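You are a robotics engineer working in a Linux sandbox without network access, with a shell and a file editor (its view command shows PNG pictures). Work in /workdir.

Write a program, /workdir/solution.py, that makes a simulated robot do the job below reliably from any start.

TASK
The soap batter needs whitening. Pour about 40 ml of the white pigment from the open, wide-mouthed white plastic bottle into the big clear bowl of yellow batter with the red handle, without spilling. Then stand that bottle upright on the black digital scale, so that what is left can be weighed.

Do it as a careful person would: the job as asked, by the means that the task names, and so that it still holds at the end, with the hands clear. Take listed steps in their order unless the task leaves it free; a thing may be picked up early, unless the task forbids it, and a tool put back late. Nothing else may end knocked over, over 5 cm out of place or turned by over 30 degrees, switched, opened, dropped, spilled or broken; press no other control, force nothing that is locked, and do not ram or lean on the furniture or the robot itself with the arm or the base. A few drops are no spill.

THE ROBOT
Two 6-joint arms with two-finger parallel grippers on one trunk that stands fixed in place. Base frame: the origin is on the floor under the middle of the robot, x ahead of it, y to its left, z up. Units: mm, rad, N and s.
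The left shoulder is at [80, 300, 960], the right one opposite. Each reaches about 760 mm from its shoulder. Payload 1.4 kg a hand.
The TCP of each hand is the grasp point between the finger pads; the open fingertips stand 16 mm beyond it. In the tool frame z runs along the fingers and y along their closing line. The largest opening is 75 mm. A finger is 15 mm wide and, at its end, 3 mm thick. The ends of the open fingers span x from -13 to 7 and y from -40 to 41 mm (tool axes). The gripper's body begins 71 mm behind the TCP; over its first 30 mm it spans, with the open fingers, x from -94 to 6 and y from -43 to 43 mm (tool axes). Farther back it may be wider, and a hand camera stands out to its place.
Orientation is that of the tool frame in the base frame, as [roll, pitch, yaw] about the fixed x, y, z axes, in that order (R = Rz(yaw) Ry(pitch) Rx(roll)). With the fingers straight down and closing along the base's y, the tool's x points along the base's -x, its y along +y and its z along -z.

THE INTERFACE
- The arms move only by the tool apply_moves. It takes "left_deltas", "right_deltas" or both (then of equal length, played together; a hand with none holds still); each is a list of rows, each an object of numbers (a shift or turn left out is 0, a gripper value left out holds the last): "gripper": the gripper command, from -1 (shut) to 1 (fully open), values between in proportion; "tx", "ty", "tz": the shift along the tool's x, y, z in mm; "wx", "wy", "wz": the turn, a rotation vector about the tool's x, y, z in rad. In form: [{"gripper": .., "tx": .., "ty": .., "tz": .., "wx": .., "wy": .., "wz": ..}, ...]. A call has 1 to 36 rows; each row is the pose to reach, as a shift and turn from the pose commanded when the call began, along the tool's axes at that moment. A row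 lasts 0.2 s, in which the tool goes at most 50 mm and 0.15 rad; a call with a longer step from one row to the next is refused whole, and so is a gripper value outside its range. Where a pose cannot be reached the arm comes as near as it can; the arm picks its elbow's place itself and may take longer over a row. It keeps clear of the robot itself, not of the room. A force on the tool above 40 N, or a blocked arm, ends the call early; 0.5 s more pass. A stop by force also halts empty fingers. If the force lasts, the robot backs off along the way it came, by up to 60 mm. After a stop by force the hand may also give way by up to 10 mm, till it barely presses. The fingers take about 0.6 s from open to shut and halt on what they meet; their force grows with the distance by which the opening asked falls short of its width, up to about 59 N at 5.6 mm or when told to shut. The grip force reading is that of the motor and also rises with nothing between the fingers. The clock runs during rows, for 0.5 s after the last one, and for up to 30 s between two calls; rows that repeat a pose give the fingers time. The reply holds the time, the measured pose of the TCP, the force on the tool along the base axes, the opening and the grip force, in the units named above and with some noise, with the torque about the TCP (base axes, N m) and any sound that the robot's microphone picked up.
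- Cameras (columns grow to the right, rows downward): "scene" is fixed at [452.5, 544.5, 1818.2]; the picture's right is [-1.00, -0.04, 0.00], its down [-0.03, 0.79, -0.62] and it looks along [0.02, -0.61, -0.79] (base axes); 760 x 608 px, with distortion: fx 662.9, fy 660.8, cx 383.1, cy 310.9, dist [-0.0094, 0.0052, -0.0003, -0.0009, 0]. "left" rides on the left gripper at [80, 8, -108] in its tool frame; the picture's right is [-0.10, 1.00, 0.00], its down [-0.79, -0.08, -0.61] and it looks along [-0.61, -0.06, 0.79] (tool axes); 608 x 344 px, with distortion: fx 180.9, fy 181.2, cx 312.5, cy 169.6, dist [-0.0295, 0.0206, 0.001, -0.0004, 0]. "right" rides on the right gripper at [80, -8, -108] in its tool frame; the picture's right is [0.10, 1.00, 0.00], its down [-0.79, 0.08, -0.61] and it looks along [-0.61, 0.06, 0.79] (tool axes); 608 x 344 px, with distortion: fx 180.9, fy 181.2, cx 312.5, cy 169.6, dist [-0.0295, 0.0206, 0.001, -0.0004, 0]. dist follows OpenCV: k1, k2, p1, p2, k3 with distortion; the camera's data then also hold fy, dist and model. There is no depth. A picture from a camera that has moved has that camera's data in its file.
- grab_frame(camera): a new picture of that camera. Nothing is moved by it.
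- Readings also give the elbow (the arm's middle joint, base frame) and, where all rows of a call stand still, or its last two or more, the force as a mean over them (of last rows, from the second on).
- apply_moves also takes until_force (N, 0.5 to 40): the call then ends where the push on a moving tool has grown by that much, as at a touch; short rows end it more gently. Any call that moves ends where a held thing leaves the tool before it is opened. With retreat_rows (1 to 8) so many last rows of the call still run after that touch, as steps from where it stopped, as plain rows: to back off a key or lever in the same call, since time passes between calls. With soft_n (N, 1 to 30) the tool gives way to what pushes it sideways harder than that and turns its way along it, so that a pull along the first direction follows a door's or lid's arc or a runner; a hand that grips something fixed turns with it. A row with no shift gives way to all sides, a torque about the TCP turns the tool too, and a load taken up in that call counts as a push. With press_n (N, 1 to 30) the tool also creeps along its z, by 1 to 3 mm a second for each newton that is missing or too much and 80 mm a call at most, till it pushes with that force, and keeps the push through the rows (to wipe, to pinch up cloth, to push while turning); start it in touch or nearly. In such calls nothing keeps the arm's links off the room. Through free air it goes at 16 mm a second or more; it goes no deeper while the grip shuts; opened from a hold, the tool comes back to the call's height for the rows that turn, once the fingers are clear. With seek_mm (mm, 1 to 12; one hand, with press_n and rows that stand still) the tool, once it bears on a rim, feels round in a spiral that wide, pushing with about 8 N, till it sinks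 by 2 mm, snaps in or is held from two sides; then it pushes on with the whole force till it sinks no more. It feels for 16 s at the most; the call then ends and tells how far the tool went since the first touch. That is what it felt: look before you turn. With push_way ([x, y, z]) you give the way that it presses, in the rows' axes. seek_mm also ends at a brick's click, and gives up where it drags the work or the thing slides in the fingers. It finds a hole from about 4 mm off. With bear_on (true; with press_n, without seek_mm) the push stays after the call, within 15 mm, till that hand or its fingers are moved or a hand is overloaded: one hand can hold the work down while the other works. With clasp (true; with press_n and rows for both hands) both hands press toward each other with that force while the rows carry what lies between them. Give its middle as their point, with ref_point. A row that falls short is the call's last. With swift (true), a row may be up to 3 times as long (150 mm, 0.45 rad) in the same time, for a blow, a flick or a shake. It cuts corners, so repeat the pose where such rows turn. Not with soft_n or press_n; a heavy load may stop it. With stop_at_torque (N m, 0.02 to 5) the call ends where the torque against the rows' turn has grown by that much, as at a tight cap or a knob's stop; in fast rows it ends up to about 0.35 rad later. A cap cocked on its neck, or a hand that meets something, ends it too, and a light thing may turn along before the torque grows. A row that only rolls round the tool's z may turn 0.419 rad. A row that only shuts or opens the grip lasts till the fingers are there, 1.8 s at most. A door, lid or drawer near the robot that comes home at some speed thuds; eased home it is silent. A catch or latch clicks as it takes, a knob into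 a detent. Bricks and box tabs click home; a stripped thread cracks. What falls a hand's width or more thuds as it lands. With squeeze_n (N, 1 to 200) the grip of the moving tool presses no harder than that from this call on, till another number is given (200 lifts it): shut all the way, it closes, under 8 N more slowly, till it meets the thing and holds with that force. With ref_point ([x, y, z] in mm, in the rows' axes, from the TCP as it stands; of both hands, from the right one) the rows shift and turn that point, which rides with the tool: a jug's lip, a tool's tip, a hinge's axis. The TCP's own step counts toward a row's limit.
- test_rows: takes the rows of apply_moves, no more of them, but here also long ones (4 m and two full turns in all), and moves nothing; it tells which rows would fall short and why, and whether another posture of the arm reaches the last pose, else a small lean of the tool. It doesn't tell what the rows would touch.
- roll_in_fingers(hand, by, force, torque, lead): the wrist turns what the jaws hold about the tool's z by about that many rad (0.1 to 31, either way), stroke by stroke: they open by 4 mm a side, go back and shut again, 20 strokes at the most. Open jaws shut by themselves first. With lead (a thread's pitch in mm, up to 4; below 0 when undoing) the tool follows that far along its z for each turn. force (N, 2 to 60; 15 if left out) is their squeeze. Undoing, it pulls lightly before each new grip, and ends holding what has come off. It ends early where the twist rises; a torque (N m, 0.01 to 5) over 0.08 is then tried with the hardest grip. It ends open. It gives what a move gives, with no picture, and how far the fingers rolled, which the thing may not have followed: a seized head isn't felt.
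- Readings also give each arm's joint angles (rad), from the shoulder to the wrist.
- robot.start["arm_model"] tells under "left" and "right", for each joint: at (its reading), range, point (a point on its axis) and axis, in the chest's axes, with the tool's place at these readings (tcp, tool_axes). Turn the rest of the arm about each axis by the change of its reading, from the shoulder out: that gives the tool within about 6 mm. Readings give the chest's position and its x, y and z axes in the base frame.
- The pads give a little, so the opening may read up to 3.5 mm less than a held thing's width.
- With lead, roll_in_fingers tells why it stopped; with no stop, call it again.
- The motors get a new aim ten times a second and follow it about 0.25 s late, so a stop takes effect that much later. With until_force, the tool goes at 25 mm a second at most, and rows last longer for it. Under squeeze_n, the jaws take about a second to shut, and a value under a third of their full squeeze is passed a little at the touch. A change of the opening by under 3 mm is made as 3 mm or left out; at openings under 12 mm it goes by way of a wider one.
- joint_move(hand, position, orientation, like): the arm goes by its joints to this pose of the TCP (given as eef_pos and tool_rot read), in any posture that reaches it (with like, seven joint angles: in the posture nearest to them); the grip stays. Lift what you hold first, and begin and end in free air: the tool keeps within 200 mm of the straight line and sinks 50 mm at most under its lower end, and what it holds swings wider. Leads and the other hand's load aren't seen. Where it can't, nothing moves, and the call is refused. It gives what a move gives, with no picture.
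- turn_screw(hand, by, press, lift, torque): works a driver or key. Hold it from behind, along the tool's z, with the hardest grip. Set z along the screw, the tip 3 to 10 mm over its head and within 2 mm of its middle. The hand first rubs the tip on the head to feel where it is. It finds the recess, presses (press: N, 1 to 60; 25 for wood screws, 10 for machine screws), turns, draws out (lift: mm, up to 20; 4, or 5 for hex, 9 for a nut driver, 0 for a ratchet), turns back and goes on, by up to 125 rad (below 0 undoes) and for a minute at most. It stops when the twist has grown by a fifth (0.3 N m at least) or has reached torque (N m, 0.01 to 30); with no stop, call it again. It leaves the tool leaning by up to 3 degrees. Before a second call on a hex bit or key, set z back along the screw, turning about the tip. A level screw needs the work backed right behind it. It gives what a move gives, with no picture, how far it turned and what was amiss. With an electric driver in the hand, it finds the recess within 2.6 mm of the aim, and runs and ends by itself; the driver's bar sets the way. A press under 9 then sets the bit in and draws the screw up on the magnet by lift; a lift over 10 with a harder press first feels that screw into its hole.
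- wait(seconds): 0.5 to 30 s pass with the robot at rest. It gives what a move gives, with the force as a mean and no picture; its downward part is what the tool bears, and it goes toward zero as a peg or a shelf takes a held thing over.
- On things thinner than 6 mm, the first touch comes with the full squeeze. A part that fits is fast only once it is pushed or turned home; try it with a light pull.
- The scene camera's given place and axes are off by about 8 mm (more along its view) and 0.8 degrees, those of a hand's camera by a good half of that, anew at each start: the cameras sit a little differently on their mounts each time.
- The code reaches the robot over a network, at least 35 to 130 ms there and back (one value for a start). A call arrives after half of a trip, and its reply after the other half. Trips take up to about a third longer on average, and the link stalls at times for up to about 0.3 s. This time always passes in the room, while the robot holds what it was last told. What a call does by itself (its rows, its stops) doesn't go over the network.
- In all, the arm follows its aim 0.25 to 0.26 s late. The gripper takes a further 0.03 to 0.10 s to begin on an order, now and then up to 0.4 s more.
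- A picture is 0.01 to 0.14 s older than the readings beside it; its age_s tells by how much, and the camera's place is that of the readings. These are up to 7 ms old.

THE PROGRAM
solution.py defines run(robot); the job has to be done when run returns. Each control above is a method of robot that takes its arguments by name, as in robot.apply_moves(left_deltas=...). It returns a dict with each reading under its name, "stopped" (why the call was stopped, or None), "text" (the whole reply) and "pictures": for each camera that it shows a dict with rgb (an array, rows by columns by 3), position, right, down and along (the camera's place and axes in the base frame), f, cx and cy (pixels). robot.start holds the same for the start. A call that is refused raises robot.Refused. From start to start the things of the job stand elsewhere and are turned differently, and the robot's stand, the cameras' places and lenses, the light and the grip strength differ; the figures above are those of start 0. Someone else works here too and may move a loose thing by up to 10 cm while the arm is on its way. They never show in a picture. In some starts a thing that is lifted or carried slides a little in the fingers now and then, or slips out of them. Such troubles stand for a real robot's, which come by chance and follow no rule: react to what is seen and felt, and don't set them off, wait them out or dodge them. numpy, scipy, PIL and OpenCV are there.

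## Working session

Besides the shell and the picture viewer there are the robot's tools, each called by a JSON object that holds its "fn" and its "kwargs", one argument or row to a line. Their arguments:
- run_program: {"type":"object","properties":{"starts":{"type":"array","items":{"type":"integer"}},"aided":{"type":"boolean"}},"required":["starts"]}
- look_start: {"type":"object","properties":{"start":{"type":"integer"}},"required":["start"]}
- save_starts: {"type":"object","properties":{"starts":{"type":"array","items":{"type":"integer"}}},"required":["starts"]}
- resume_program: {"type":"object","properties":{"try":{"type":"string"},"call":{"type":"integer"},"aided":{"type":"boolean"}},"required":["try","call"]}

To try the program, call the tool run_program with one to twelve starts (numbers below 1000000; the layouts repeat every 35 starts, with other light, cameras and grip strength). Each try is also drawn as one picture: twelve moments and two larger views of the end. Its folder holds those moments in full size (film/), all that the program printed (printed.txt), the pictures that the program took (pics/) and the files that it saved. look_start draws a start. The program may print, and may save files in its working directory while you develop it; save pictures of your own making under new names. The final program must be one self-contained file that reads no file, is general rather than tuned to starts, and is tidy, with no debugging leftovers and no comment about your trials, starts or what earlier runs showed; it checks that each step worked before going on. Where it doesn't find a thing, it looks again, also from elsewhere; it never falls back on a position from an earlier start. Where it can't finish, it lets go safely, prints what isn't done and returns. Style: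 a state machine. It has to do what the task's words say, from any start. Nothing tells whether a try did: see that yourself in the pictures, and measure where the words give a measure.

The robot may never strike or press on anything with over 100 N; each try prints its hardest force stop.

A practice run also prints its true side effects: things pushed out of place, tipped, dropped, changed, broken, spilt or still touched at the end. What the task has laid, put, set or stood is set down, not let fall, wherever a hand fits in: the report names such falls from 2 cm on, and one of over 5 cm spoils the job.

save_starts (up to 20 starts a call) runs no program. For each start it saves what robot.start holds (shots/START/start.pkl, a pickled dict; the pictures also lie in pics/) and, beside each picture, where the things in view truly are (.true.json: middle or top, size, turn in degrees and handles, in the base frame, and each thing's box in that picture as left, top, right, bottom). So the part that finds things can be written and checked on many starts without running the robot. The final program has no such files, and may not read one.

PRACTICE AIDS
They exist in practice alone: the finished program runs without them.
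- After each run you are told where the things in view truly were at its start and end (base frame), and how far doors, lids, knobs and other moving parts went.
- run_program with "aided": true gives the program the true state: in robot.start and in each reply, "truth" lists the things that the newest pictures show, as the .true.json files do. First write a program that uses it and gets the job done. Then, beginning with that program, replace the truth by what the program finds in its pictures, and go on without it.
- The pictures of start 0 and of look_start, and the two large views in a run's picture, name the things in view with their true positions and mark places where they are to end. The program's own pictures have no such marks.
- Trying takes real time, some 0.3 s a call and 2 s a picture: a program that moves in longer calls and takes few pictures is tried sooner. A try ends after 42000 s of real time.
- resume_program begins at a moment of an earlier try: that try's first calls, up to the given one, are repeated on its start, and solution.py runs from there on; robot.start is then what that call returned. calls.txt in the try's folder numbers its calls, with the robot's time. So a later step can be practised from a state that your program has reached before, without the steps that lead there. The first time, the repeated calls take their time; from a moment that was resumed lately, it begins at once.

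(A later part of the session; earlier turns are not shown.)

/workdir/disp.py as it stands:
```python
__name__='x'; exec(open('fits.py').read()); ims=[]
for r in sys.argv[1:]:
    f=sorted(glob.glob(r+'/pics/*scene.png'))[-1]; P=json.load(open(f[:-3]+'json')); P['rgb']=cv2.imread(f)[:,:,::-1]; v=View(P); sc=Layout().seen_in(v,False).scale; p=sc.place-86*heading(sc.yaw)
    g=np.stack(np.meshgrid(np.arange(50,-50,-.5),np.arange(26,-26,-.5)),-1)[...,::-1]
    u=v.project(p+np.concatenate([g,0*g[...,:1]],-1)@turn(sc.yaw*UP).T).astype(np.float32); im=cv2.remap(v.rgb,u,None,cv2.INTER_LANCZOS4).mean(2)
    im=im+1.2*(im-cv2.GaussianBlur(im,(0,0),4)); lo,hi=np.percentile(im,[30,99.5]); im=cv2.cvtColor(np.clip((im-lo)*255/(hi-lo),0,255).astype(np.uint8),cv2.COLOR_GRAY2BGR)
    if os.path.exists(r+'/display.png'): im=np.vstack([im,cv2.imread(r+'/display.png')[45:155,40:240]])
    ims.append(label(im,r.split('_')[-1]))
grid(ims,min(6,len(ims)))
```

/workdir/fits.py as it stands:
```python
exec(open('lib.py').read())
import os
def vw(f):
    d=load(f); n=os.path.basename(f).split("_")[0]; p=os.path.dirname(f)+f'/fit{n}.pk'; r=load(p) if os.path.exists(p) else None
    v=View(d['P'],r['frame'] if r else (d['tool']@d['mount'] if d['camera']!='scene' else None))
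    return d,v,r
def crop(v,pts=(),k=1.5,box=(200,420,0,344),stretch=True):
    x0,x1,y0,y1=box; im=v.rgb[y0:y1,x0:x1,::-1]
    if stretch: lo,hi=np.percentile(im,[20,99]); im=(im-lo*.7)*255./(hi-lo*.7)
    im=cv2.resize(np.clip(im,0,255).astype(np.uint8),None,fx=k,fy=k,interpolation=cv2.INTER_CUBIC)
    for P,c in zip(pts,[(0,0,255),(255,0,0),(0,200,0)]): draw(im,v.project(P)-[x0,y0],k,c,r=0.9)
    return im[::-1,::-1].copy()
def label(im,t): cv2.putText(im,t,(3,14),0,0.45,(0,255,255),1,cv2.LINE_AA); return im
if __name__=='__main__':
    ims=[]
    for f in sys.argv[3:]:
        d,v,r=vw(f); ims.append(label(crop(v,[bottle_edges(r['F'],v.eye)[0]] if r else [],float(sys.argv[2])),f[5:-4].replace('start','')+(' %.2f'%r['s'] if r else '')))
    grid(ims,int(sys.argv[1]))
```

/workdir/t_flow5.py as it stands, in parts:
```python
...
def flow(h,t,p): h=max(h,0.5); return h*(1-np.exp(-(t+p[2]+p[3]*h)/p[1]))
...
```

```bash
cd /workdir && python3 disp.py runs/033_* && for r in runs/033_*; do echo $r; grep -E "^(LEVEL|POUR)" $r/log.txt; done
```

```text
runs/033_start20
LEVEL 259.4 poured 0.0 (portion 0.0, predicted 0.0) extra 8.0 gaugebias 1.3 pitch 22
POUR want 22.0 head 39.6 pause 2.00 tilt 71.7 extra 8.0
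LEVEL 233.8 poured 25.5 (portion 25.5, predicted 22.2) extra 9.6 gaugebias 1.3 pitch 22
POUR want 9.2 head 22.6 pause 1.30 tilt 72.4 extra 9.6
LEVEL 227.3 poured 32.1 (portion 6.6, predicted 9.2) extra 9.6 gaugebias 2.9 pitch 29
POUR want 6.0 head 18.9 pause 0.00 tilt 71.4 extra 9.6
LEVEL 226.2 poured 33.1 (portion 1.1, predicted 3.5) extra 8.4 gaugebias 1.1 pitch 29
POUR want 5.4 head 19.6 pause 0.00 tilt 72.9 extra 8.4
LEVEL 223.9 poured 35.4 (portion 2.3, predicted 3.7) extra 8.4 gaugebias 2.0 pitch 41
LEVEL 217.1 poured 35.4 (portion 6.8, predicted 0.0) extra 8.4 gaugebias 1.3 pitch 22
POUR want 4.3 head 16.8 pause 0.00 tilt 73.2 extra 8.4
LEVEL 213.9 poured 38.6 (portion 3.2, predicted 2.9) extra 8.6 gaugebias 0.8 pitch 22
runs/033_start28
LEVEL 259.8 poured 0.0 (portion 0.0, predicted 0.0) extra 8.0 gaugebias -1.3 pitch 19
POUR want 22.0 head 42.7 pause 1.40 tilt 73.8 extra 8.0
LEVEL 252.9 poured 6.9 (portion 6.9, predicted 21.9) extra 0.5 gaugebias -0.3 pitch 19
POUR want 18.5 head 36.2 pause 1.60 tilt 73.7 extra 0.5
LEVEL 244.3 poured 15.5 (portion 8.6, predicted 18.4) extra -4.3 gaugebias -0.6 pitch 19
POUR want 14.2 head 34.3 pause 0.00 tilt 74.8 extra -4.3
LEVEL 237.2 poured 22.6 (portion 7.1, predicted 9.7) extra 8.0 gaugebias -1.3 pitch 25
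LEVEL 235.0 poured 22.6 (portion 2.3, predicted 0.0) extra 8.0 gaugebias -0.3 pitch 20
POUR want 10.7 head 19.1 pause 2.80 tilt 73.3 extra 8.0
LEVEL 232.4 poured 25.1 (portion 2.6, predicted 10.7) extra 8.0 gaugebias 1.4 pitch 26
POUR want 9.4 head 17.3 pause 2.70 tilt 72.1 extra 8.0
LEVEL 230.6 poured 27.0 (portion 1.8, predicted 9.4) extra 4.2 gaugebias 0.3 pitch 26
POUR want 8.5 head 25.7 pause 0.00 tilt 73.9 extra 4.2
LEVEL 226.4 poured 31.2 (portion 4.2, predicted 5.9) extra 3.3 gaugebias 0.3 pitch 26
POUR want 6.4 head 19.9 pause 0.00 tilt 73.8 extra 3.3
LEVEL 223.2 poured 34.3 (portion 3.2, predicted 3.8) extra 3.0 gaugebias -0.2 pitch 26
POUR want 4.8 head 15.3 pause 0.00 tilt 74.1 extra 3.0
LEVEL 222.7 poured 34.8 (portion 0.5, predicted 2.4) extra 8.0 gaugebias 0.9 pitch 32
POUR want 4.6 head 28.7 pause 0.00 tilt 74.0 extra 8.0
LEVEL 216.7 poured 40.8 (portion 6.0, predicted 7.2) extra 7.4 gaugebias 0.7 pitch 32
runs/033_start55
LEVEL 252.4 poured 0.0 (portion 0.0, predicted 0.0) extra 8.0 gaugebias -0.5 pitch 25
POUR want 22.0 head 42.2 pause 1.50 tilt 73.8 extra 8.0
LEVEL 215.7 poured 36.7 (portion 36.7, predicted 22.0) extra 15.4 gaugebias -0.3 pitch 25
POUR want 3.3 head 14.4 pause 0.00 tilt 73.7 extra 15.4
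LEVEL 211.8 poured 40.6 (portion 3.9, predicted 2.2) extra 16.2 gaugebias -0.2 pitch 25
runs/033_start56
LEVEL 253.5 poured 0.0 (portion 0.0, predicted 0.0) extra 8.0 gaugebias 0.0 pitch 22
POUR want 22.0 head 40.5 pause 1.80 tilt 73.2 extra 8.0
LEVEL 219.4 poured 34.1 (portion 34.1, predicted 22.1) extra 14.0 gaugebias 0.8 pitch 22
POUR want 4.9 head 21.0 pause 0.00 tilt 73.3 extra 14.0
LEVEL 220.0 poured 34.1 (portion -0.6, predicted 4.2) extra 11.9 gaugebias -0.5 pitch 22
POUR want 4.9 head 22.9 pause 0.00 tilt 74.4 extra 11.9
LEVEL 215.5 poured 38.6 (portion 4.4, predicted 4.9) extra 11.7 gaugebias -0.5 pitch 22
runs/033_start58
LEVEL 255.0 poured 0.0 (portion 0.0, predicted 0.0) extra 8.0 gaugebias 0.9 pitch 25
POUR want 22.0 head 35.1 pause 3.00 tilt 72.2 extra 8.0
LEVEL 221.2 poured 33.7 (portion 33.7, predicted 22.2) extra 13.7 gaugebias 1.6 pitch 25
POUR want 5.1 head 20.3 pause 0.00 tilt 72.6 extra 13.7
LEVEL 216.3 poured 38.7 (portion 5.0, predicted 4.0) extra 14.3 gaugebias 1.5 pitch 25
runs/033_start60
LEVEL 257.2 poured 0.0 (portion 0.0, predicted 0.0) extra 8.0 gaugebias 1.2 pitch 21
POUR want 22.0 head 42.7 pause 1.30 tilt 72.2 extra 8.0
LEVEL 233.8 poured 23.4 (portion 23.4, predicted 21.4) extra 9.0 gaugebias 0.8 pitch 21
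POUR want 10.3 head 23.2 pause 1.60 tilt 72.8 extra 9.0
LEVEL 220.1 poured 37.1 (portion 13.7, predicted 10.4) extra 10.7 gaugebias 0.8 pitch 21
POUR want 2.9 head 14.6 pause 0.00 tilt 73.0 extra 10.7
LEVEL 215.9 poured 41.3 (portion 4.2, predicted 2.3) extra 11.7 gaugebias 0.8 pitch 21
runs/033_start64
LEVEL 254.3 poured 0.0 (portion 0.0, predicted 0.0) extra 8.0 gaugebias -3.1 pitch 23
POUR want 22.0 head 33.5 pause 3.20 tilt 74.8 extra 8.0
LEVEL 239.7 poured 14.6 (portion 14.6, predicted 21.6) extra 4.5 gaugebias -2.0 pitch 23
POUR want 14.7 head 29.6 pause 1.80 tilt 75.1 extra 4.5
LEVEL 233.3 poured 21.0 (portion 6.4, predicted 14.8) extra 0.3 gaugebias -2.4 pitch 23
POUR want 11.5 head 22.0 pause 2.20 tilt 75.6 extra 0.3
LEVEL 225.7 poured 28.6 (portion 7.6, predicted 11.3) extra -1.6 gaugebias -2.5 pitch 23
POUR want 7.7 head 19.1 pause 1.40 tilt 76.1 extra -1.6
LEVEL 220.3 poured 34.1 (portion 5.5, predicted 7.7) extra -2.7 gaugebias -2.5 pitch 23
POUR want 5.0 head 13.1 pause 1.30 tilt 76.3 extra -2.7
LEVEL 215.2 poured 39.1 (portion 5.0, predicted 4.7) extra -2.5 gaugebias -2.3 pitch 23
runs/033_start90
LEVEL 255.7 poured 0.0 (portion 0.0, predicted 0.0) extra 8.0 gaugebias -0.3 pitch 20
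POUR want 22.0 head 40.7 pause 1.80 tilt 73.3 extra 8.0
LEVEL 246.8 poured 8.9 (portion 8.9, predicted 22.2) extra 1.4 gaugebias -1.7 pitch 20
POUR want 17.5 head 39.0 pause 0.00 tilt 75.3 extra 1.4
LEVEL 233.9 poured 21.8 (portion 12.9, predicted 12.2) extra 1.7 gaugebias -1.6 pitch 20
POUR want 11.1 head 31.7 pause 0.00 tilt 75.6 extra 1.7
LEVEL 226.0 poured 29.8 (portion 8.0, predicted 8.5) extra 1.4 gaugebias -1.6 pitch 20
POUR want 7.1 head 24.7 pause 0.00 tilt 75.7 extra 1.4
LEVEL 220.7 poured 35.0 (portion 5.2, predicted 5.5) extra 1.3 gaugebias -1.2 pitch 20
POUR want 4.5 head 11.3 pause 1.70 tilt 74.8 extra 1.3
LEVEL 217.5 poured 38.2 (portion 3.2, predicted 4.6) extra 0.6 gaugebias -2.7 pitch 20
runs/033_start91
LEVEL 255.9 poured 0.0 (portion 0.0, predicted 0.0) extra 8.0 gaugebias 0.1 pitch 25
POUR want 22.0 head 41.0 pause 1.70 tilt 73.1 extra 8.0
LEVEL 231.7 poured 24.2 (portion 24.2, predicted 22.0) extra 9.1 gaugebias 0.4 pitch 25
POUR want 9.9 head 21.4 pause 1.80 tilt 73.1 extra 9.1
LEVEL 223.5 poured 32.4 (portion 8.2, predicted 9.9) extra 8.2 gaugebias 0.3 pitch 25
POUR want 5.8 head 13.1 pause 1.90 tilt 73.1 extra 8.2
LEVEL 219.2 poured 36.7 (portion 4.3, predicted 5.7) extra 7.5 gaugebias -0.1 pitch 25
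POUR want 3.3 head 20.3 pause 0.00 tilt 74.4 extra 7.5
LEVEL 213.9 poured 42.0 (portion 5.3, predicted 3.9) extra 8.2 gaugebias -0.3 pitch 25
runs/033_start98
LEVEL 258.0 poured 0.0 (portion 0.0, predicted 0.0) extra 8.0 gaugebias 0.1 pitch 26
POUR want 22.0 head 37.7 pause 2.30 tilt 72.6 extra 8.0
LEVEL 250.3 poured 7.7 (portion 7.7, predicted 22.0) extra 8.0 gaugebias 1.4 pitch 32
POUR want 18.1 head 42.8 pause 0.00 tilt 72.7 extra 8.0
LEVEL 238.2 poured 19.8 (portion 12.1, predicted 14.3) extra 6.9 gaugebias -0.0 pitch 32
POUR want 12.1 head 36.4 pause 0.00 tilt 74.1 extra 6.9
LEVEL 233.2 poured 24.9 (portion 5.0, predicted 10.8) extra 4.0 gaugebias -0.5 pitch 32
POUR want 9.6 head 31.0 pause 0.00 tilt 74.7 extra 4.0
LEVEL 226.9 poured 31.2 (portion 6.3, predicted 8.2) extra 8.0 gaugebias 0.9 pitch 38
LEVEL 230.4 poured 31.2 (portion -3.6, predicted 0.0) extra 8.0 gaugebias 0.1 pitch 40
POUR want 6.4 head 16.5 pause 1.40 tilt 73.0 extra 8.0
LEVEL 230.1 poured 31.5 (portion 0.3, predicted 6.4) extra 4.9 gaugebias 0.2 pitch 40
POUR want 6.3 head 10.5 pause 3.50 tilt 72.9 extra 4.9
LEVEL 229.2 poured 32.4 (portion 0.9, predicted 6.3) extra 2.3 gaugebias 0.1 pitch 40
POUR want 5.8 head 21.9 pause 0.00 tilt 74.0 extra 2.3
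LEVEL 227.9 poured 33.7 (portion 1.3, predicted 4.5) extra 0.7 gaugebias -0.4 pitch 40
POUR want 5.1 head 22.3 pause 0.00 tilt 74.6 extra 0.7
LEVEL 227.6 poured 34.0 (portion 0.3, predicted 4.6) extra -1.5 gaugebias -1.1 pitch 40
POUR want 5.0 head 17.2 pause 0.00 tilt 74.9 extra -1.5
LEVEL 226.7 poured 34.9 (portion 0.9, predicted 3.0) extra -2.6 gaugebias -0.9 pitch 40
POUR want 4.6 head 17.1 pause 0.00 tilt 74.9 extra -2.6
LEVEL 226.0 poured 35.6 (portion 0.7, predicted 3.0) extra -3.7 gaugebias -1.3 pitch 40
POUR want 4.2 head 17.2 pause 0.00 tilt 75.3 extra -3.7
LEVEL 227.1 poured 35.6 (portion -1.2, predicted 3.0) extra 8.0 gaugebias 0.3 pitch 45
LEVEL 222.5 poured 35.6 (portion 4.6, predicted 0.0) extra 8.0 gaugebias -1.7 pitch 20
POUR want 4.2 head 15.4 pause 0.00 tilt 74.8 extra 8.0
LEVEL 221.3 poured 36.8 (portion 1.2, predicted 2.5) extra 7.4 gaugebias -0.9 pitch 20
POUR want 3.2 head 15.8 pause 0.00 tilt 74.4 extra 7.4
LEVEL 221.8 poured 36.8 (portion -0.5, predicted 2.6) extra 6.1 gaugebias -1.1 pitch 20
POUR want 3.2 head 17.8 pause 0.00 tilt 74.8 extra 6.1
LEVEL 221.7 poured 36.9 (portion 0.1, predicted 3.2) extra 4.6 gaugebias -1.6 pitch 20
```

View /workdir/pics/m.png

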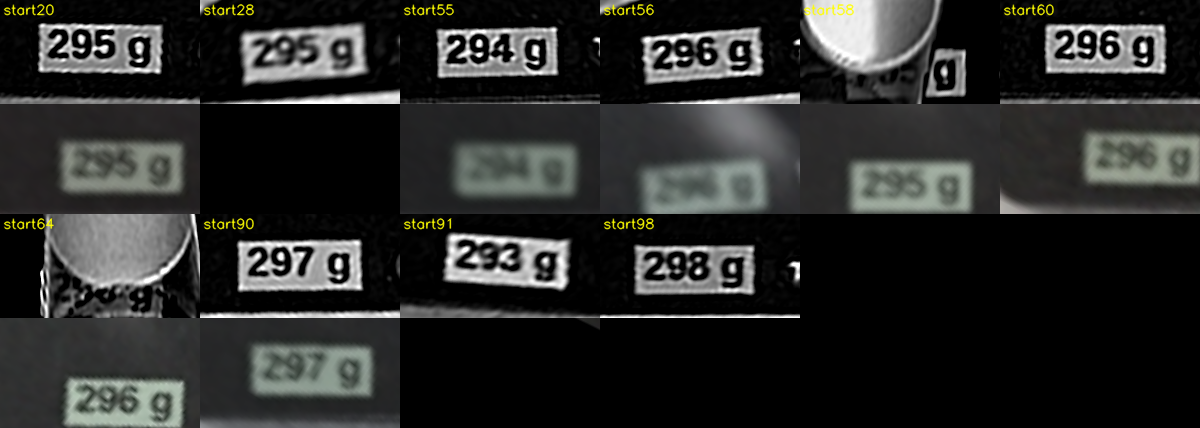

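```bash
cd /workdir && for s in 56 90; do echo == $s; grep -E "^(STATE|LAYOUT|PICK|PLAN)|fit" runs/033_start$s/log.txt | grep -v "measure\|STATE pour" | cut -c1-220; done; cat src/f_plan.py
```

```text
== 56
STATE survey t=0
STATE decide t=0
LAYOUT bowl [ 592. -208. 1030.] 200 s1.59 scale [604. 160. 918.] 355 s1.65 bottle [551.  35. 900.] 0 s1.20
STATE aim t=0
   fit 3 aim.sight_bottle 0.69 [ 3.  15.2 11.9] [ 0.8 -3.5  0. ]
PICK right pitch 18 h 78 offset [12.5 -7.2 -3.8] skew [-2.7  2.4  0. ]
STATE approach t=16
   fit 5 approach.sight_bottle 0.73 [ 6.  -0.5  5.8] [ 0.1  2.  -0. ]
   fit 6 approach.sight_bottle 0.66 [-0.5 -0.2 -0.3] [ 0.  0. -0.]
   fit 7 approach.sight_bottle 0.62 [-0.5  0.1  0.9] [-0.2 -1.   0. ]
STATE grasp t=30
STATE lift t=34
STATE carry t=40
   fit 8 carry 0.48 [0.9 0.4 0.5] [ 0.4 -4.4 -0. ]
PLAN pitch 22 tcp [ 0.3 -0.4 77.5] side 58 cost 0.1
STATE straighten t=108
STATE carry t=113
   fit 29 carry 0.40 [-1.4 -0.2  0.1] [-1.2  1.3 -0. ]
PLAN pitch 21 tcp [ 1.6 -0.2 77.4] Stand(place=array([603.6, 142.9, 918. ]), yaw=np.float64(0.7016030176365731), cost=np.float64(3.25))
STATE set_down t=113
STATE lower t=119
   fit 32 lower 0.46 [ 2.   0.  -2.2] [ 1.  -2.8 -0. ]
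STATE release t=136
   fit 33 release 0.70 [ 1.4 -0.9 -0.2] [ 0.3  1.4 -0. ]
STATE survey t=153
STATE decide t=153
LAYOUT bowl [ 592. -208. 1030.] 200 s1.90 scale [608. 164. 918.] 355 s2.33 bottle [605. 142. 918.] 0 s1.53
== 90
STATE survey t=0
STATE decide t=0
LAYOUT bowl [ 592. -272. 1030.] 205 s1.54 scale [548. 152. 918.] 0 s2.57 bottle [552.  13. 900.] 0 s1.80
STATE aim t=0
   fit 3 aim.sight_bottle 0.70 [19.5 29.3 10. ] [ 1.6 -4.2  0. ]
PICK right pitch 22 h 75 offset [  7.  -25.6   1.3] skew [-3.7  2.5  0. ]
STATE approach t=16
   fit 5 approach.sight_bottle 0.69 [4.4 4.3 8.7] [0.7 2.7 0. ]
   fit 6 approach.sight_bottle 0.67 [-0.9  0.1 -1.4] [ 0.  -1.1 -0. ]
   fit 7 approach.sight_bottle 0.59 [0.1 0.  0.7] [ 0.  -0.2  0. ]
STATE grasp t=30
STATE lift t=36
STATE recover t=41
STATE survey t=52
STATE decide t=52
LAYOUT bowl [ 592. -272. 1030.] 205 s1.85 scale [548. 152. 918.] 0 s2.95 bottle [552.  15. 900.] 0 s1.75
STATE aim t=52
   fit 10 aim.sight_bottle 0.70 [-0.8 -5.7 -6.8] [-0.5  0.1 -0. ]
PICK right pitch 22 h 75 offset [  3.5 -27.9  -3.9] skew [-3.   1.1 -0. ]
STATE approach t=61
   fit 12 approach.sight_bottle 0.72 [1.6 1.4 5.7] [0.4 1.6 0. ]
   fit 13 approach.sight_bottle 0.68 [-0.5  2.4 -0.8] [ 0.1 -1.   0. ]
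   fit 14 approach.sight_bottle 0.59 [0.  0.8 0.5] [-0. -0. -0.]
STATE grasp t=75
STATE lift t=81
STATE recover t=85
STATE survey t=96
STATE decide t=96
LAYOUT bowl [ 592. -272. 1030.] 205 s1.85 scale [548. 152. 918.] 0 s2.90 bottle [601.  34. 900.] 0 s1.70
STATE aim t=96
   fit 17 aim.sight_bottle 0.65 [ 1.4 -6.  -5.8] [-0.3  0.3 -0. ]
PICK right pitch 18 h 78 offset [ -0.1 -29.5  -6.1] skew [-2.7  0.4 -0. ]
STATE approach t=105
   fit 19 approach.sight_bottle 0.77 [-3.3  2.4  5.5] [0.3 0.6 0. ]
   fit 20 approach.sight_bottle 0.63 [-0.7  1.9 -0.1] [ 0.1 -0.4  0. ]
   fit 21 approach.sight_bottle 0.63 [-0.3  1.3  0.8] [-0.1 -0.2  0. ]
   fit 22 approach.sight_bottle 0.62 [-0.1 -0.   0.1] [-0.   0.2  0. ]
STATE grasp t=121
STATE lift t=126
STATE carry t=132
   fit 23 carry 0.46 [-3.  -0.1 -1.7] [ 0.  -2.4 -0. ]
PLAN pitch 20 tcp [ 4.2  0.3 79.5] side 58 cost 0.0
STATE straighten t=240
STATE carry t=245
   fit 54 carry 0.47 [-0.2 -0.1 -4.2] [-0.9 -6.3 -0. ]
PLAN pitch 27 tcp [ 5.3  0.3 83.1] Stand(place=array([548.8, 135.3, 918. ]), yaw=np.float64(0.7688760161507407), cost=np.float64(2.9182860676686175))
STATE set_down t=245
STATE lower t=252
   fit 57 lower 0.51 [ 0.9  0.2 -0.3] [ 0.6 -1.6 -0. ]
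STATE release t=267
   fit 58 release 0.68 [-0.5 -3.4 -1.3] [0.1 0.1 0. ]
STATE survey t=284
STATE decide t=284
LAYOUT bowl [ 592. -272. 1030.] 205 s1.84 scale [548. 152. 918.] 0 s2.79 bottle [547. 135. 918.] 0 s2.12
# --------------------------------------------------------------------------- planning

# Grips as (pitch, height). From the low ones the hand's camera sees the bottle's foot, which the gauge goes by.
GRIPS = ((22 * DEG, 75.0), (27 * DEG, 75.0), (18 * DEG, 78.0), (15 * DEG, 81.0), (15 * DEG, 98.0), (21 * DEG, 98.0))
GRIP_DEPTH = 1.0
LIKELY_SLIDE = np.array([4 * DEG, 3.0])
STEEPEST_GRIP, HIGHEST_GRIP = 40 * DEG, 110.0
STANDOFF = 110.0
POUR_TILTS = np.array([30, 65, 84]) * DEG
REGRASP_COST = 4.0


def bottle_in_tool(pitch, height):
    """The bottle's pose in the tool frame; its origin is its foot, its x the way the hand points."""
    return inverse(pose([GRIP_DEPTH, 0, height], level_hand(0.0, pitch)))


def overslid(held):
    """Whether the bottle has slid too far in the fingers to pour from it."""
    grip = inverse(held)
    return -grip[2, 2] > np.sin(STEEPEST_GRIP) or grip[2, 3] > HIGHEST_GRIP


def beside(sighting, points):
    """The points' x and y in a thing's own axes."""
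    return np.moveaxis((points - sighting.place)[..., :2] @ turn(sighting.yaw * UP)[:2, :2], -1, 0)


def outside(*gaps):
    """The distance to a box or a drum from the gaps along its axes; below zero inside."""
    return np.linalg.norm(np.maximum(gaps, 0), axis=0) + np.minimum(np.max(gaps, axis=0), 0)


@dataclass
class Layout:
    """Where the things stand; for a bottle in the hand, where it last stood."""
    bowl: Sighting = None
    scale: Sighting = None
    bottle: Sighting = None

    def fainter_than(self, score):
        return [name for name, sighting in vars(self).items() if sighting.score < score]

    def to_bowl(self, points):
        x, y = beside(self.bowl, points)
        side = np.abs(np.arctan2(y, x)) / DEG
        height = points[..., 2] - TABLE
        wall = np.interp(height, [0, 35, 75, 130], [60, 100, 110, BOWL_RADIUS])
        spout_or_handle = np.interp(side, [10, 20, 122, 148], [16, 0, 0, 36]) * ramp(height, 80, 112)
        return outside(np.hypot(x, y) - wall - spout_or_handle, points[..., 2] - BOWL_TOP)

    def to_scale(self, points):
        x, y = beside(self.scale, points)
        return outside(abs(x) - SCALE_HALF[0], abs(y) - SCALE_HALF[1], points[..., 2] - SCALE_TOP - 3)

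    def room(self, arm, q, held=None):
        """The least gap between the arm (with what it holds) and the things, in each posture.

        Heights are known better than places, so that a gap to what lies below counts for more.
        """
        middles, radii = hand_balls(arm, q, held)
        below = 1.7 * (np.minimum(self.to_scale(middles), middles[..., 2] - TABLE) - radii - 3)
        if held is not None:
            below[..., len(HAND_BALLS):len(HAND_BALLS) + len(BOTTLE_BALLS)] = np.inf
        return np.minimum(self.to_bowl(middles) - radii, below).min(-1)

    def pan(self):
        return self.scale.place + PAN_AHEAD * heading(self.scale.yaw)

    def stands(self):
        """The places where the bottle might stand, on the table or on the scale."""
        places, favour = search_area(self.bottle, TABLE)
        places = places[np.isfinite(favour) & (self.to_bowl(places + 100 * UP) > 15)]
        if self.scale:
            places[self.to_scale(places + 15 * UP) < 0, 2] = SCALE_TOP
        return places

    def spare_spots(self):
        """Where the bottle last stood, and spots on the table between the bowl and the scale; else the pan."""
        corners = np.array(list(itertools.product((-1, 1), (-1, 1), [0]))) * [*SCALE_HALF, 0]
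        known = np.vstack([carry(pose(self.scale.place, turn(self.scale.yaw * UP)), corners),
                           self.bowl.place + ring(BOWL_RADIUS - 25, 0, 12)])
        hull = cv2.convexHull(known[:, :2].astype(np.float32))
        spots = np.vstack([self.bottle.place] + [spot for spot in search_area(None, TABLE)[0][::4, ::4].reshape(-1, 3)
                                                 if cv2.pointPolygonTest(hull, spot[:2].tolist(), False) > 0])
        gaps = np.minimum(self.to_scale(spots), self.to_bowl(spots + 120 * UP)) - BODY_RADIUS
        free = np.r_[gaps[0] > 8, gaps[1:] > 22]
        return spots[free] if free.any() else self.pan()[None]

    def seen_in(self, view, holding, blanks=()):
        """The layout that a picture shows, with each thing sought near its last place, if it has one."""
        seen = replace(self, bowl=find_bowl(view, self.bowl))
        view.clear[cv2.erode(sum(bowl_colours(view)), np.ones((5, 5))) > 0.5] = 0
        if not holding:
            seen.bottle = find_bottle(view, seen.stands(), blanks)
            view.hide(carry(pose(seen.bottle.place), BOTTLE_BALLS[:, :3]), margin=4)
        return replace(seen, scale=find_scale(view, self.scale))

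    def completed_by(self, other):
        """With what is missing taken from another camera's layout, lined up by a thing that both show."""
        missing, unseen = self.fainter_than(PLAUSIBLE), other.fainter_than(PLAUSIBLE)
        shifts = [(getattr(self, name).place - getattr(other, name).place) * [1, 1, 0]
                  for name in ("scale", "bottle", "bowl") if name not in missing + unseen]
        shift = next((shift for shift in shifts if np.linalg.norm(shift) < 100), 0)
        return replace(self, **{name: replace(sighting, place=sighting.place + shift)
                                for name, sighting in vars(other).items() if name in missing and name not in unseen})


def backed_off(tool, distance):
    return tool @ pose(-np.asarray(distance, float)[..., None] * UP)


def lifted(tool, height):
    return pose(np.asarray(height, float)[..., None] * UP) @ tool


def stand_costs(arm, layout, places, held):
    """For each place, the best yaw at which to take or set down the bottle there, and its cost."""
    swing = np.arange(-70, 71, 5) * DEG
    yaws = bearing(places - arm.base)[:, None] + swing
    tools = (pose(places[:, None], turn(yaws[..., None] * UP)) @ inverse(held))[:, :, None]
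    q, miss = arm.solve(backed_off(tools, [-6, 30, 60, STANDOFF]))
    empty = np.concatenate([q, arm.solve(lifted(backed_off(tools, STANDOFF), [40, 80]))[0]], -2)
    loaded = arm.solve(lifted(tools, [10, 45, 80, 120, 160]))[0]
    room = np.minimum(layout.room(arm, empty).min(-1), layout.room(arm, loaded, held).min(-1))
    costs = 6 * ramp(-room, -32, 0) ** 2 + arm.strain(q).max(-1) + 0.4 * swing ** 2
    costs[(miss.max(-1) > 0.1) | (room < 0)] = np.inf
    return yaws[np.arange(len(places)), costs.argmin(1)], costs.min(1)


@dataclass
class Stand:
    """Where to set the bottle down, and the way the hand points there."""
    place: np.ndarray
    yaw: float
    cost: float

    def foot(self):
        return pose(self.place, turn(self.yaw * UP))


def cheapest(places, yaws, costs):
    return Stand(places[costs.argmin()], yaws[costs.argmin()], costs.min())


def plan_on_scale(arm, layout, held):
    """As near the middle of the pan as the arm reaches with ease."""
    shifts = np.array([0.0, 8, 16, 24, 32, 42])
    places = layout.pan() + shifts[:, None] * unit((arm.base - layout.pan()) * [1, 1, 0])
    yaws, costs = stand_costs(arm, layout, places, held)
    return cheapest(places, yaws, costs + (shifts / 16) ** 2)


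@dataclass
class Pour:
    """Where the lip stays, the way the bottle leans, and which side of it goes down."""
    lip: np.ndarray
    way: float
    side: float
    cost: float = 0.0

    def spout(self):
        return NECK_RADIUS * heading(self.side) + BOTTLE_HEIGHT * UP

    def bottle(self, tilt, held):
        """The bottle's pose at this tilt, as low as it may be with all parts clear of the rim."""
        way, side, tilt = np.broadcast_arrays(self.way, self.side, tilt)
        axes = turn(tilt[..., None] * heading(way + np.pi / 2)) @ turn((way - side)[..., None] * UP)
        frame = pose(self.lip - (axes @ self.spout()[..., None])[..., 0], axes)
        balls = np.vstack([BOTTLE_BALLS, np.c_[carry(inverse(held), HAND_BALLS[:, :3]), HAND_BALLS[:, 3]]])
        frame[..., 2, 3] += BOWL_TOP + 22 - (carry(frame, balls[:, :3])[..., 2] - balls[:, 3]).min(-1)
        return frame

    def appraise(self, arm, held):
        """The arm's strain, by how much it falls short, and how far the stream passes from the fingers."""
        bottles = self.bottle(POUR_TILTS, held)
        tools = bottles @ inverse(held)
        q, miss = arm.solve(tools)
        stream = carry(bottles, self.spout()[..., None, :]) - np.arange(0, 80, 8)[:, None] * UP
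        fingers = carry(tools, FINGER_BALLS[:, :3])
        gaps = np.linalg.norm(stream[..., None, :] - fingers[..., None, :, :], axis=-1) - FINGER_BALLS[:, 3]
        return arm.strain(q).max(-1), miss.max(-1), gaps[..., 1:, :, :].min((-3, -2, -1))

    def still_suits(self, arm, held):
        _, miss, gap = self.appraise(arm, held)
        return miss < 20 and gap > 8 and not overslid(held)


def plan_pour(arm, layout, held):
    """The pour that is in easy reach, lands mid-bowl and keeps the stream off the fingers."""
    offsets = np.vstack([np.zeros((1, 3)), ring(22, 0, 8), ring(44, 0, 12), ring(60, 0, 16)])
    sides = np.array([-65, -58, -50, -42, 42, 50, 58, 65]) * DEG
    swings = np.arange(-45, 46, 15) * DEG
    index, side, swing = (a.ravel() for a in np.meshgrid(np.arange(len(offsets)), sides, swings))
    way = bearing(layout.bowl.place - arm.base) + swing + side
    lips = layout.bowl.place + offsets[index] - 12 * heading(way)
    strain, miss, gap = Pour(lips[:, None], way[:, None], side[:, None]).appraise(arm, held)
    costs = (strain + miss / 8 + (np.linalg.norm(offsets[index], axis=1) / 44) ** 2 + 0.4 * swing ** 2
             + 2 * ramp(-gap, -28, -12) ** 2 + 0.6 * (abs(side) - 65 * DEG) ** 2)
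    costs[(miss > 12) | (gap < 12) | overslid(held)] = np.inf
    best = costs.argmin()
    return Pour(lips[best], way[best], side[best], costs[best])


def plan_next(arm, layout, held, dosed):
    return (plan_on_scale if dosed else plan_pour)(arm, layout, held)


def plan_aside(giver, takers, layout, held, dosed):
    """Where to set the bottle down so that one of the takers, if any, can grasp it anew and go on."""
    places = layout.spare_spots()
    yaws, costs = stand_costs(giver.arm, layout, places, held)
    onward = [taker.handicap + stand_costs(taker.arm, layout, places, bottle_in_tool(*grip))[1]
              + plan_next(taker.arm, layout, bottle_in_tool(*grip + LIKELY_SLIDE), dosed).cost
              for taker in takers for grip in GRIPS[::2]]
    return cheapest(places, yaws, costs + REGRASP_COST + np.min(onward or [0], 0))


def plan_pick(hands, layout, dosed):
    """The hand, grip and yaw with which the rest of the job goes best, or None."""
    choices, rests, options = list(itertools.product(hands, GRIPS)), [], []
    for hand, grip in choices:
        slid = bottle_in_tool(*grip + LIKELY_SLIDE)
        to_scale = plan_on_scale(hand.arm, layout, slid).cost
        rests.append(to_scale if dosed else plan_pour(hand.arm, layout, slid).cost + min(to_scale, REGRASP_COST))
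    for (hand, grip), rest in zip(choices, np.minimum(rests, min(*rests, 10) + REGRASP_COST + 1)):
        yaws, costs = stand_costs(hand.arm, layout, layout.bottle.place[None], bottle_in_tool(*grip))
        oddness = 25 * (grip[0] - GRIPS[0][0]) ** 2 + 2.5 * ramp(grip[1], 78, 98)
        options.append((costs[0] + hand.handicap + rest + oddness, hand, bottle_in_tool(*grip), yaws[0]))
    cost, *pick = min(options, key=lambda option: option[0])
    return pick if np.isfinite(cost) else None
```

View /workdir/runs/033_start56/film.png

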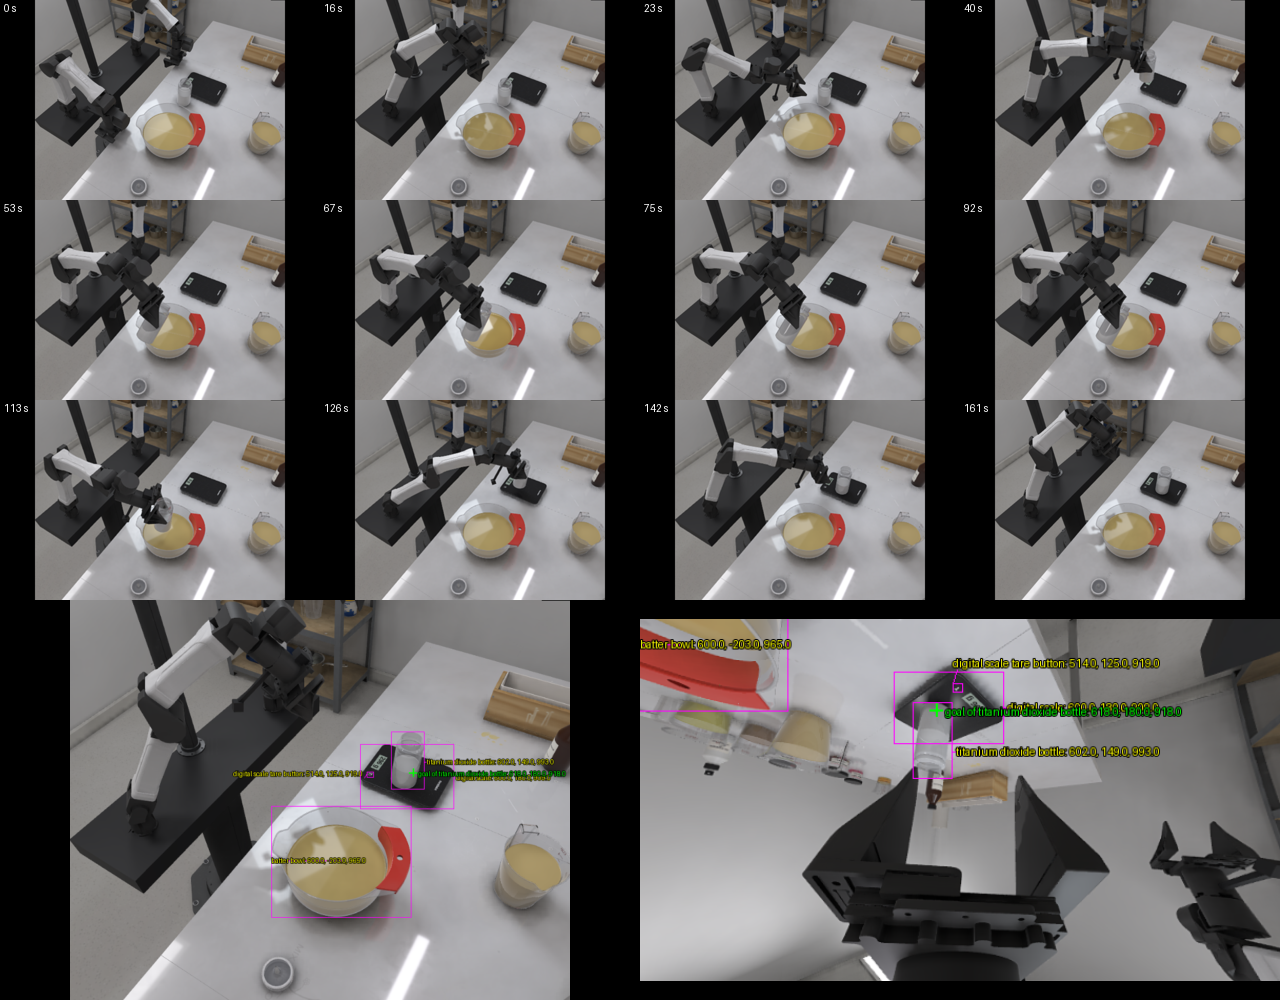

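```bash
cd /workdir; python3 - <<'E'
import json,glob
f=sorted(glob.glob('shots/*/pics/*scene*.true.json'))[:1]
print(f); print(open(f[0]).read()[:2500])
E
```

```text
['shots/0/pics/000_scene.true.json']
{"time_s": 0.0, "things": [{"name": "titanium dioxide bottle", "centre": [618.0, 43.0, 975.0], "size": [69.0, 69.0, 150.0], "yaw": 89.0, "tilt": 0, "foot_top_z": [900.0, 1050.0], "box": [260, 331, 316, 418]}, {"name": "batter bowl", "centre": [556.0, -149.0, 965.0], "size": [287.0, 237.0, 130.0], "yaw": -174.0, "tilt": 0, "foot_top_z": [900.0, 1030.0], "box": [249, 203, 430, 345]}, {"name": "digital scale pan", "top": [618.0, 180.0, 918.0], "size": [146.0, 140.0], "yaw": -90.0}, {"name": "digital scale tare button", "centre": [514.0, 125.0, 919.0], "handles": [[514.0, 125.0, 921.0]], "moves": "slides", "axis": [0.0, 0.0, -1.0], "now": -0.0, "shut_open": [0.0, 2.0], "box": [349, 439, 362, 450]}, {"name": "digital scale", "centre": [600.0, 180.0, 909.0], "size": [170.0, 220.0, 18.0], "yaw": -90.0, "tilt": 0, "foot_top_z": [900.0, 918.0], "box": [207, 422, 372, 541]}, {"name": "nozzle cap", "centre": [600.0, -450.0, 926.0], "size": [61.0, 61.0, 52.0], "yaw": -90.0, "tilt": 0, "foot_top_z": [900.0, 952.0], "box": [317, 166, 348, 198]}]}
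```

```bash
cd /workdir && cp -r src src_c8 && grep -B1 -h "STATE after" runs/02[6-9]_*/log.txt runs/03*_*/log.txt 2>/dev/null | grep -v "^--" | cut -c1-60 | awk '!/^STATE/{print $1}' | sort | uniq -c; cat > t_flow6.py <<'E'
import sys; sys.argv=['x','skip']
src=open('t_flow5.py').read().split("if sys.argv[1:]==[]")[0]; exec(src)
def run2(p,g1,g2,shrink=.7,w=1):
    out=[]
    for s in seqs:
        extra,b=p[0],None
        for i,x in enumerate(s):
            b=x['b'] if b is None else b+w*(x['b']-b)
            h=x['V']-cap(x['tilt']+shrink*b)+extra; pr=flow(h,x['pause'],p); out.append((pr,x['got'],x['pause'],i,x['slid'],h)); extra+=(g1 if pr>10 else g2)*(x['got']-pr)
    return np.array(out)
for w in (1,.5):
  for g1 in (.3,.5,.8):
    for g2 in (.5,1,1.5):
        def res(p): o=run2(p,g1,g2,w=w); return (o[:,1]-o[:,0])/np.where(o[:,2]>2,5,np.where(o[:,2]>0,3,2))
        f=least_squares(res,[4,4,.3,.03],loss='soft_l1'); o=run2(f.x,g1,g2,w=w); e=o[:,1]-o[:,0]; L=o[:,3]>0
        print(w,g1,g2,f.x.round(3).tolist(),'cost %.1f first %.1f later %.2f max %.1f'%(f.cost,e[~L].std(),e[L].std(),e[L].max()))
E
python3 t_flow6.py
```

```text
      2 aim
      1 approach
     15 lift
1 0.3 0.5 [6.614, 4.153, 0.037, 0.038] cost 105.9 first 7.5 later 2.85 max 6.1
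1 0.3 1 [6.324, 4.123, 0.172, 0.035] cost 103.1 first 7.5 later 2.77 max 6.0
1 0.3 1.5 [6.053, 4.075, 0.255, 0.033] cost 102.5 first 7.5 later 2.74 max 5.9
1 0.5 0.5 [6.198, 4.03, 0.061, 0.038] cost 101.8 first 7.5 later 2.60 max 6.0
1 0.5 1 [5.9, 3.973, 0.199, 0.035] cost 99.0 first 7.5 later 2.51 max 5.8
1 0.5 1.5 [5.711, 3.948, 0.268, 0.034] cost 98.5 first 7.5 later 2.48 max 5.8
1 0.8 0.5 [5.688, 3.892, 0.133, 0.035] cost 102.5 first 7.5 later 2.62 max 7.2
1 0.8 1 [5.3, 3.778, 0.277, 0.032] cost 99.4 first 7.5 later 2.52 max 7.2
1 0.8 1.5 [5.157, 3.744, 0.365, 0.03] cost 98.8 first 7.5 later 2.49 max 7.2
0.5 0.3 0.5 [6.097, 3.832, 0.177, 0.025] cost 109.8 first 7.5 later 2.92 max 5.7
0.5 0.3 1 [5.861, 3.806, 0.292, 0.023] cost 106.7 first 7.5 later 2.82 max 5.5
0.5 0.3 1.5 [5.773, 3.818, 0.383, 0.021] cost 105.5 first 7.5 later 2.77 max 5.3
0.5 0.5 0.5 [5.348, 3.587, 0.194, 0.025] cost 104.1 first 7.5 later 2.57 max 5.2
0.5 0.5 1 [5.161, 3.56, 0.301, 0.023] cost 100.9 first 7.5 later 2.47 max 5.0
0.5 0.5 1.5 [5.098, 3.571, 0.381, 0.021] cost 99.8 first 7.5 later 2.42 max 4.9
0.5 0.8 0.5 [4.771, 3.414, 0.234, 0.024] cost 101.7 first 7.5 later 2.34 max 5.5
0.5 0.8 1 [4.746, 3.413, 0.329, 0.023] cost 98.1 first 7.5 later 2.21 max 5.2
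0.5 0.8 1.5 [4.744, 3.432, 0.401, 0.021] cost 96.6 first 7.5 later 2.16 max 5.1
```

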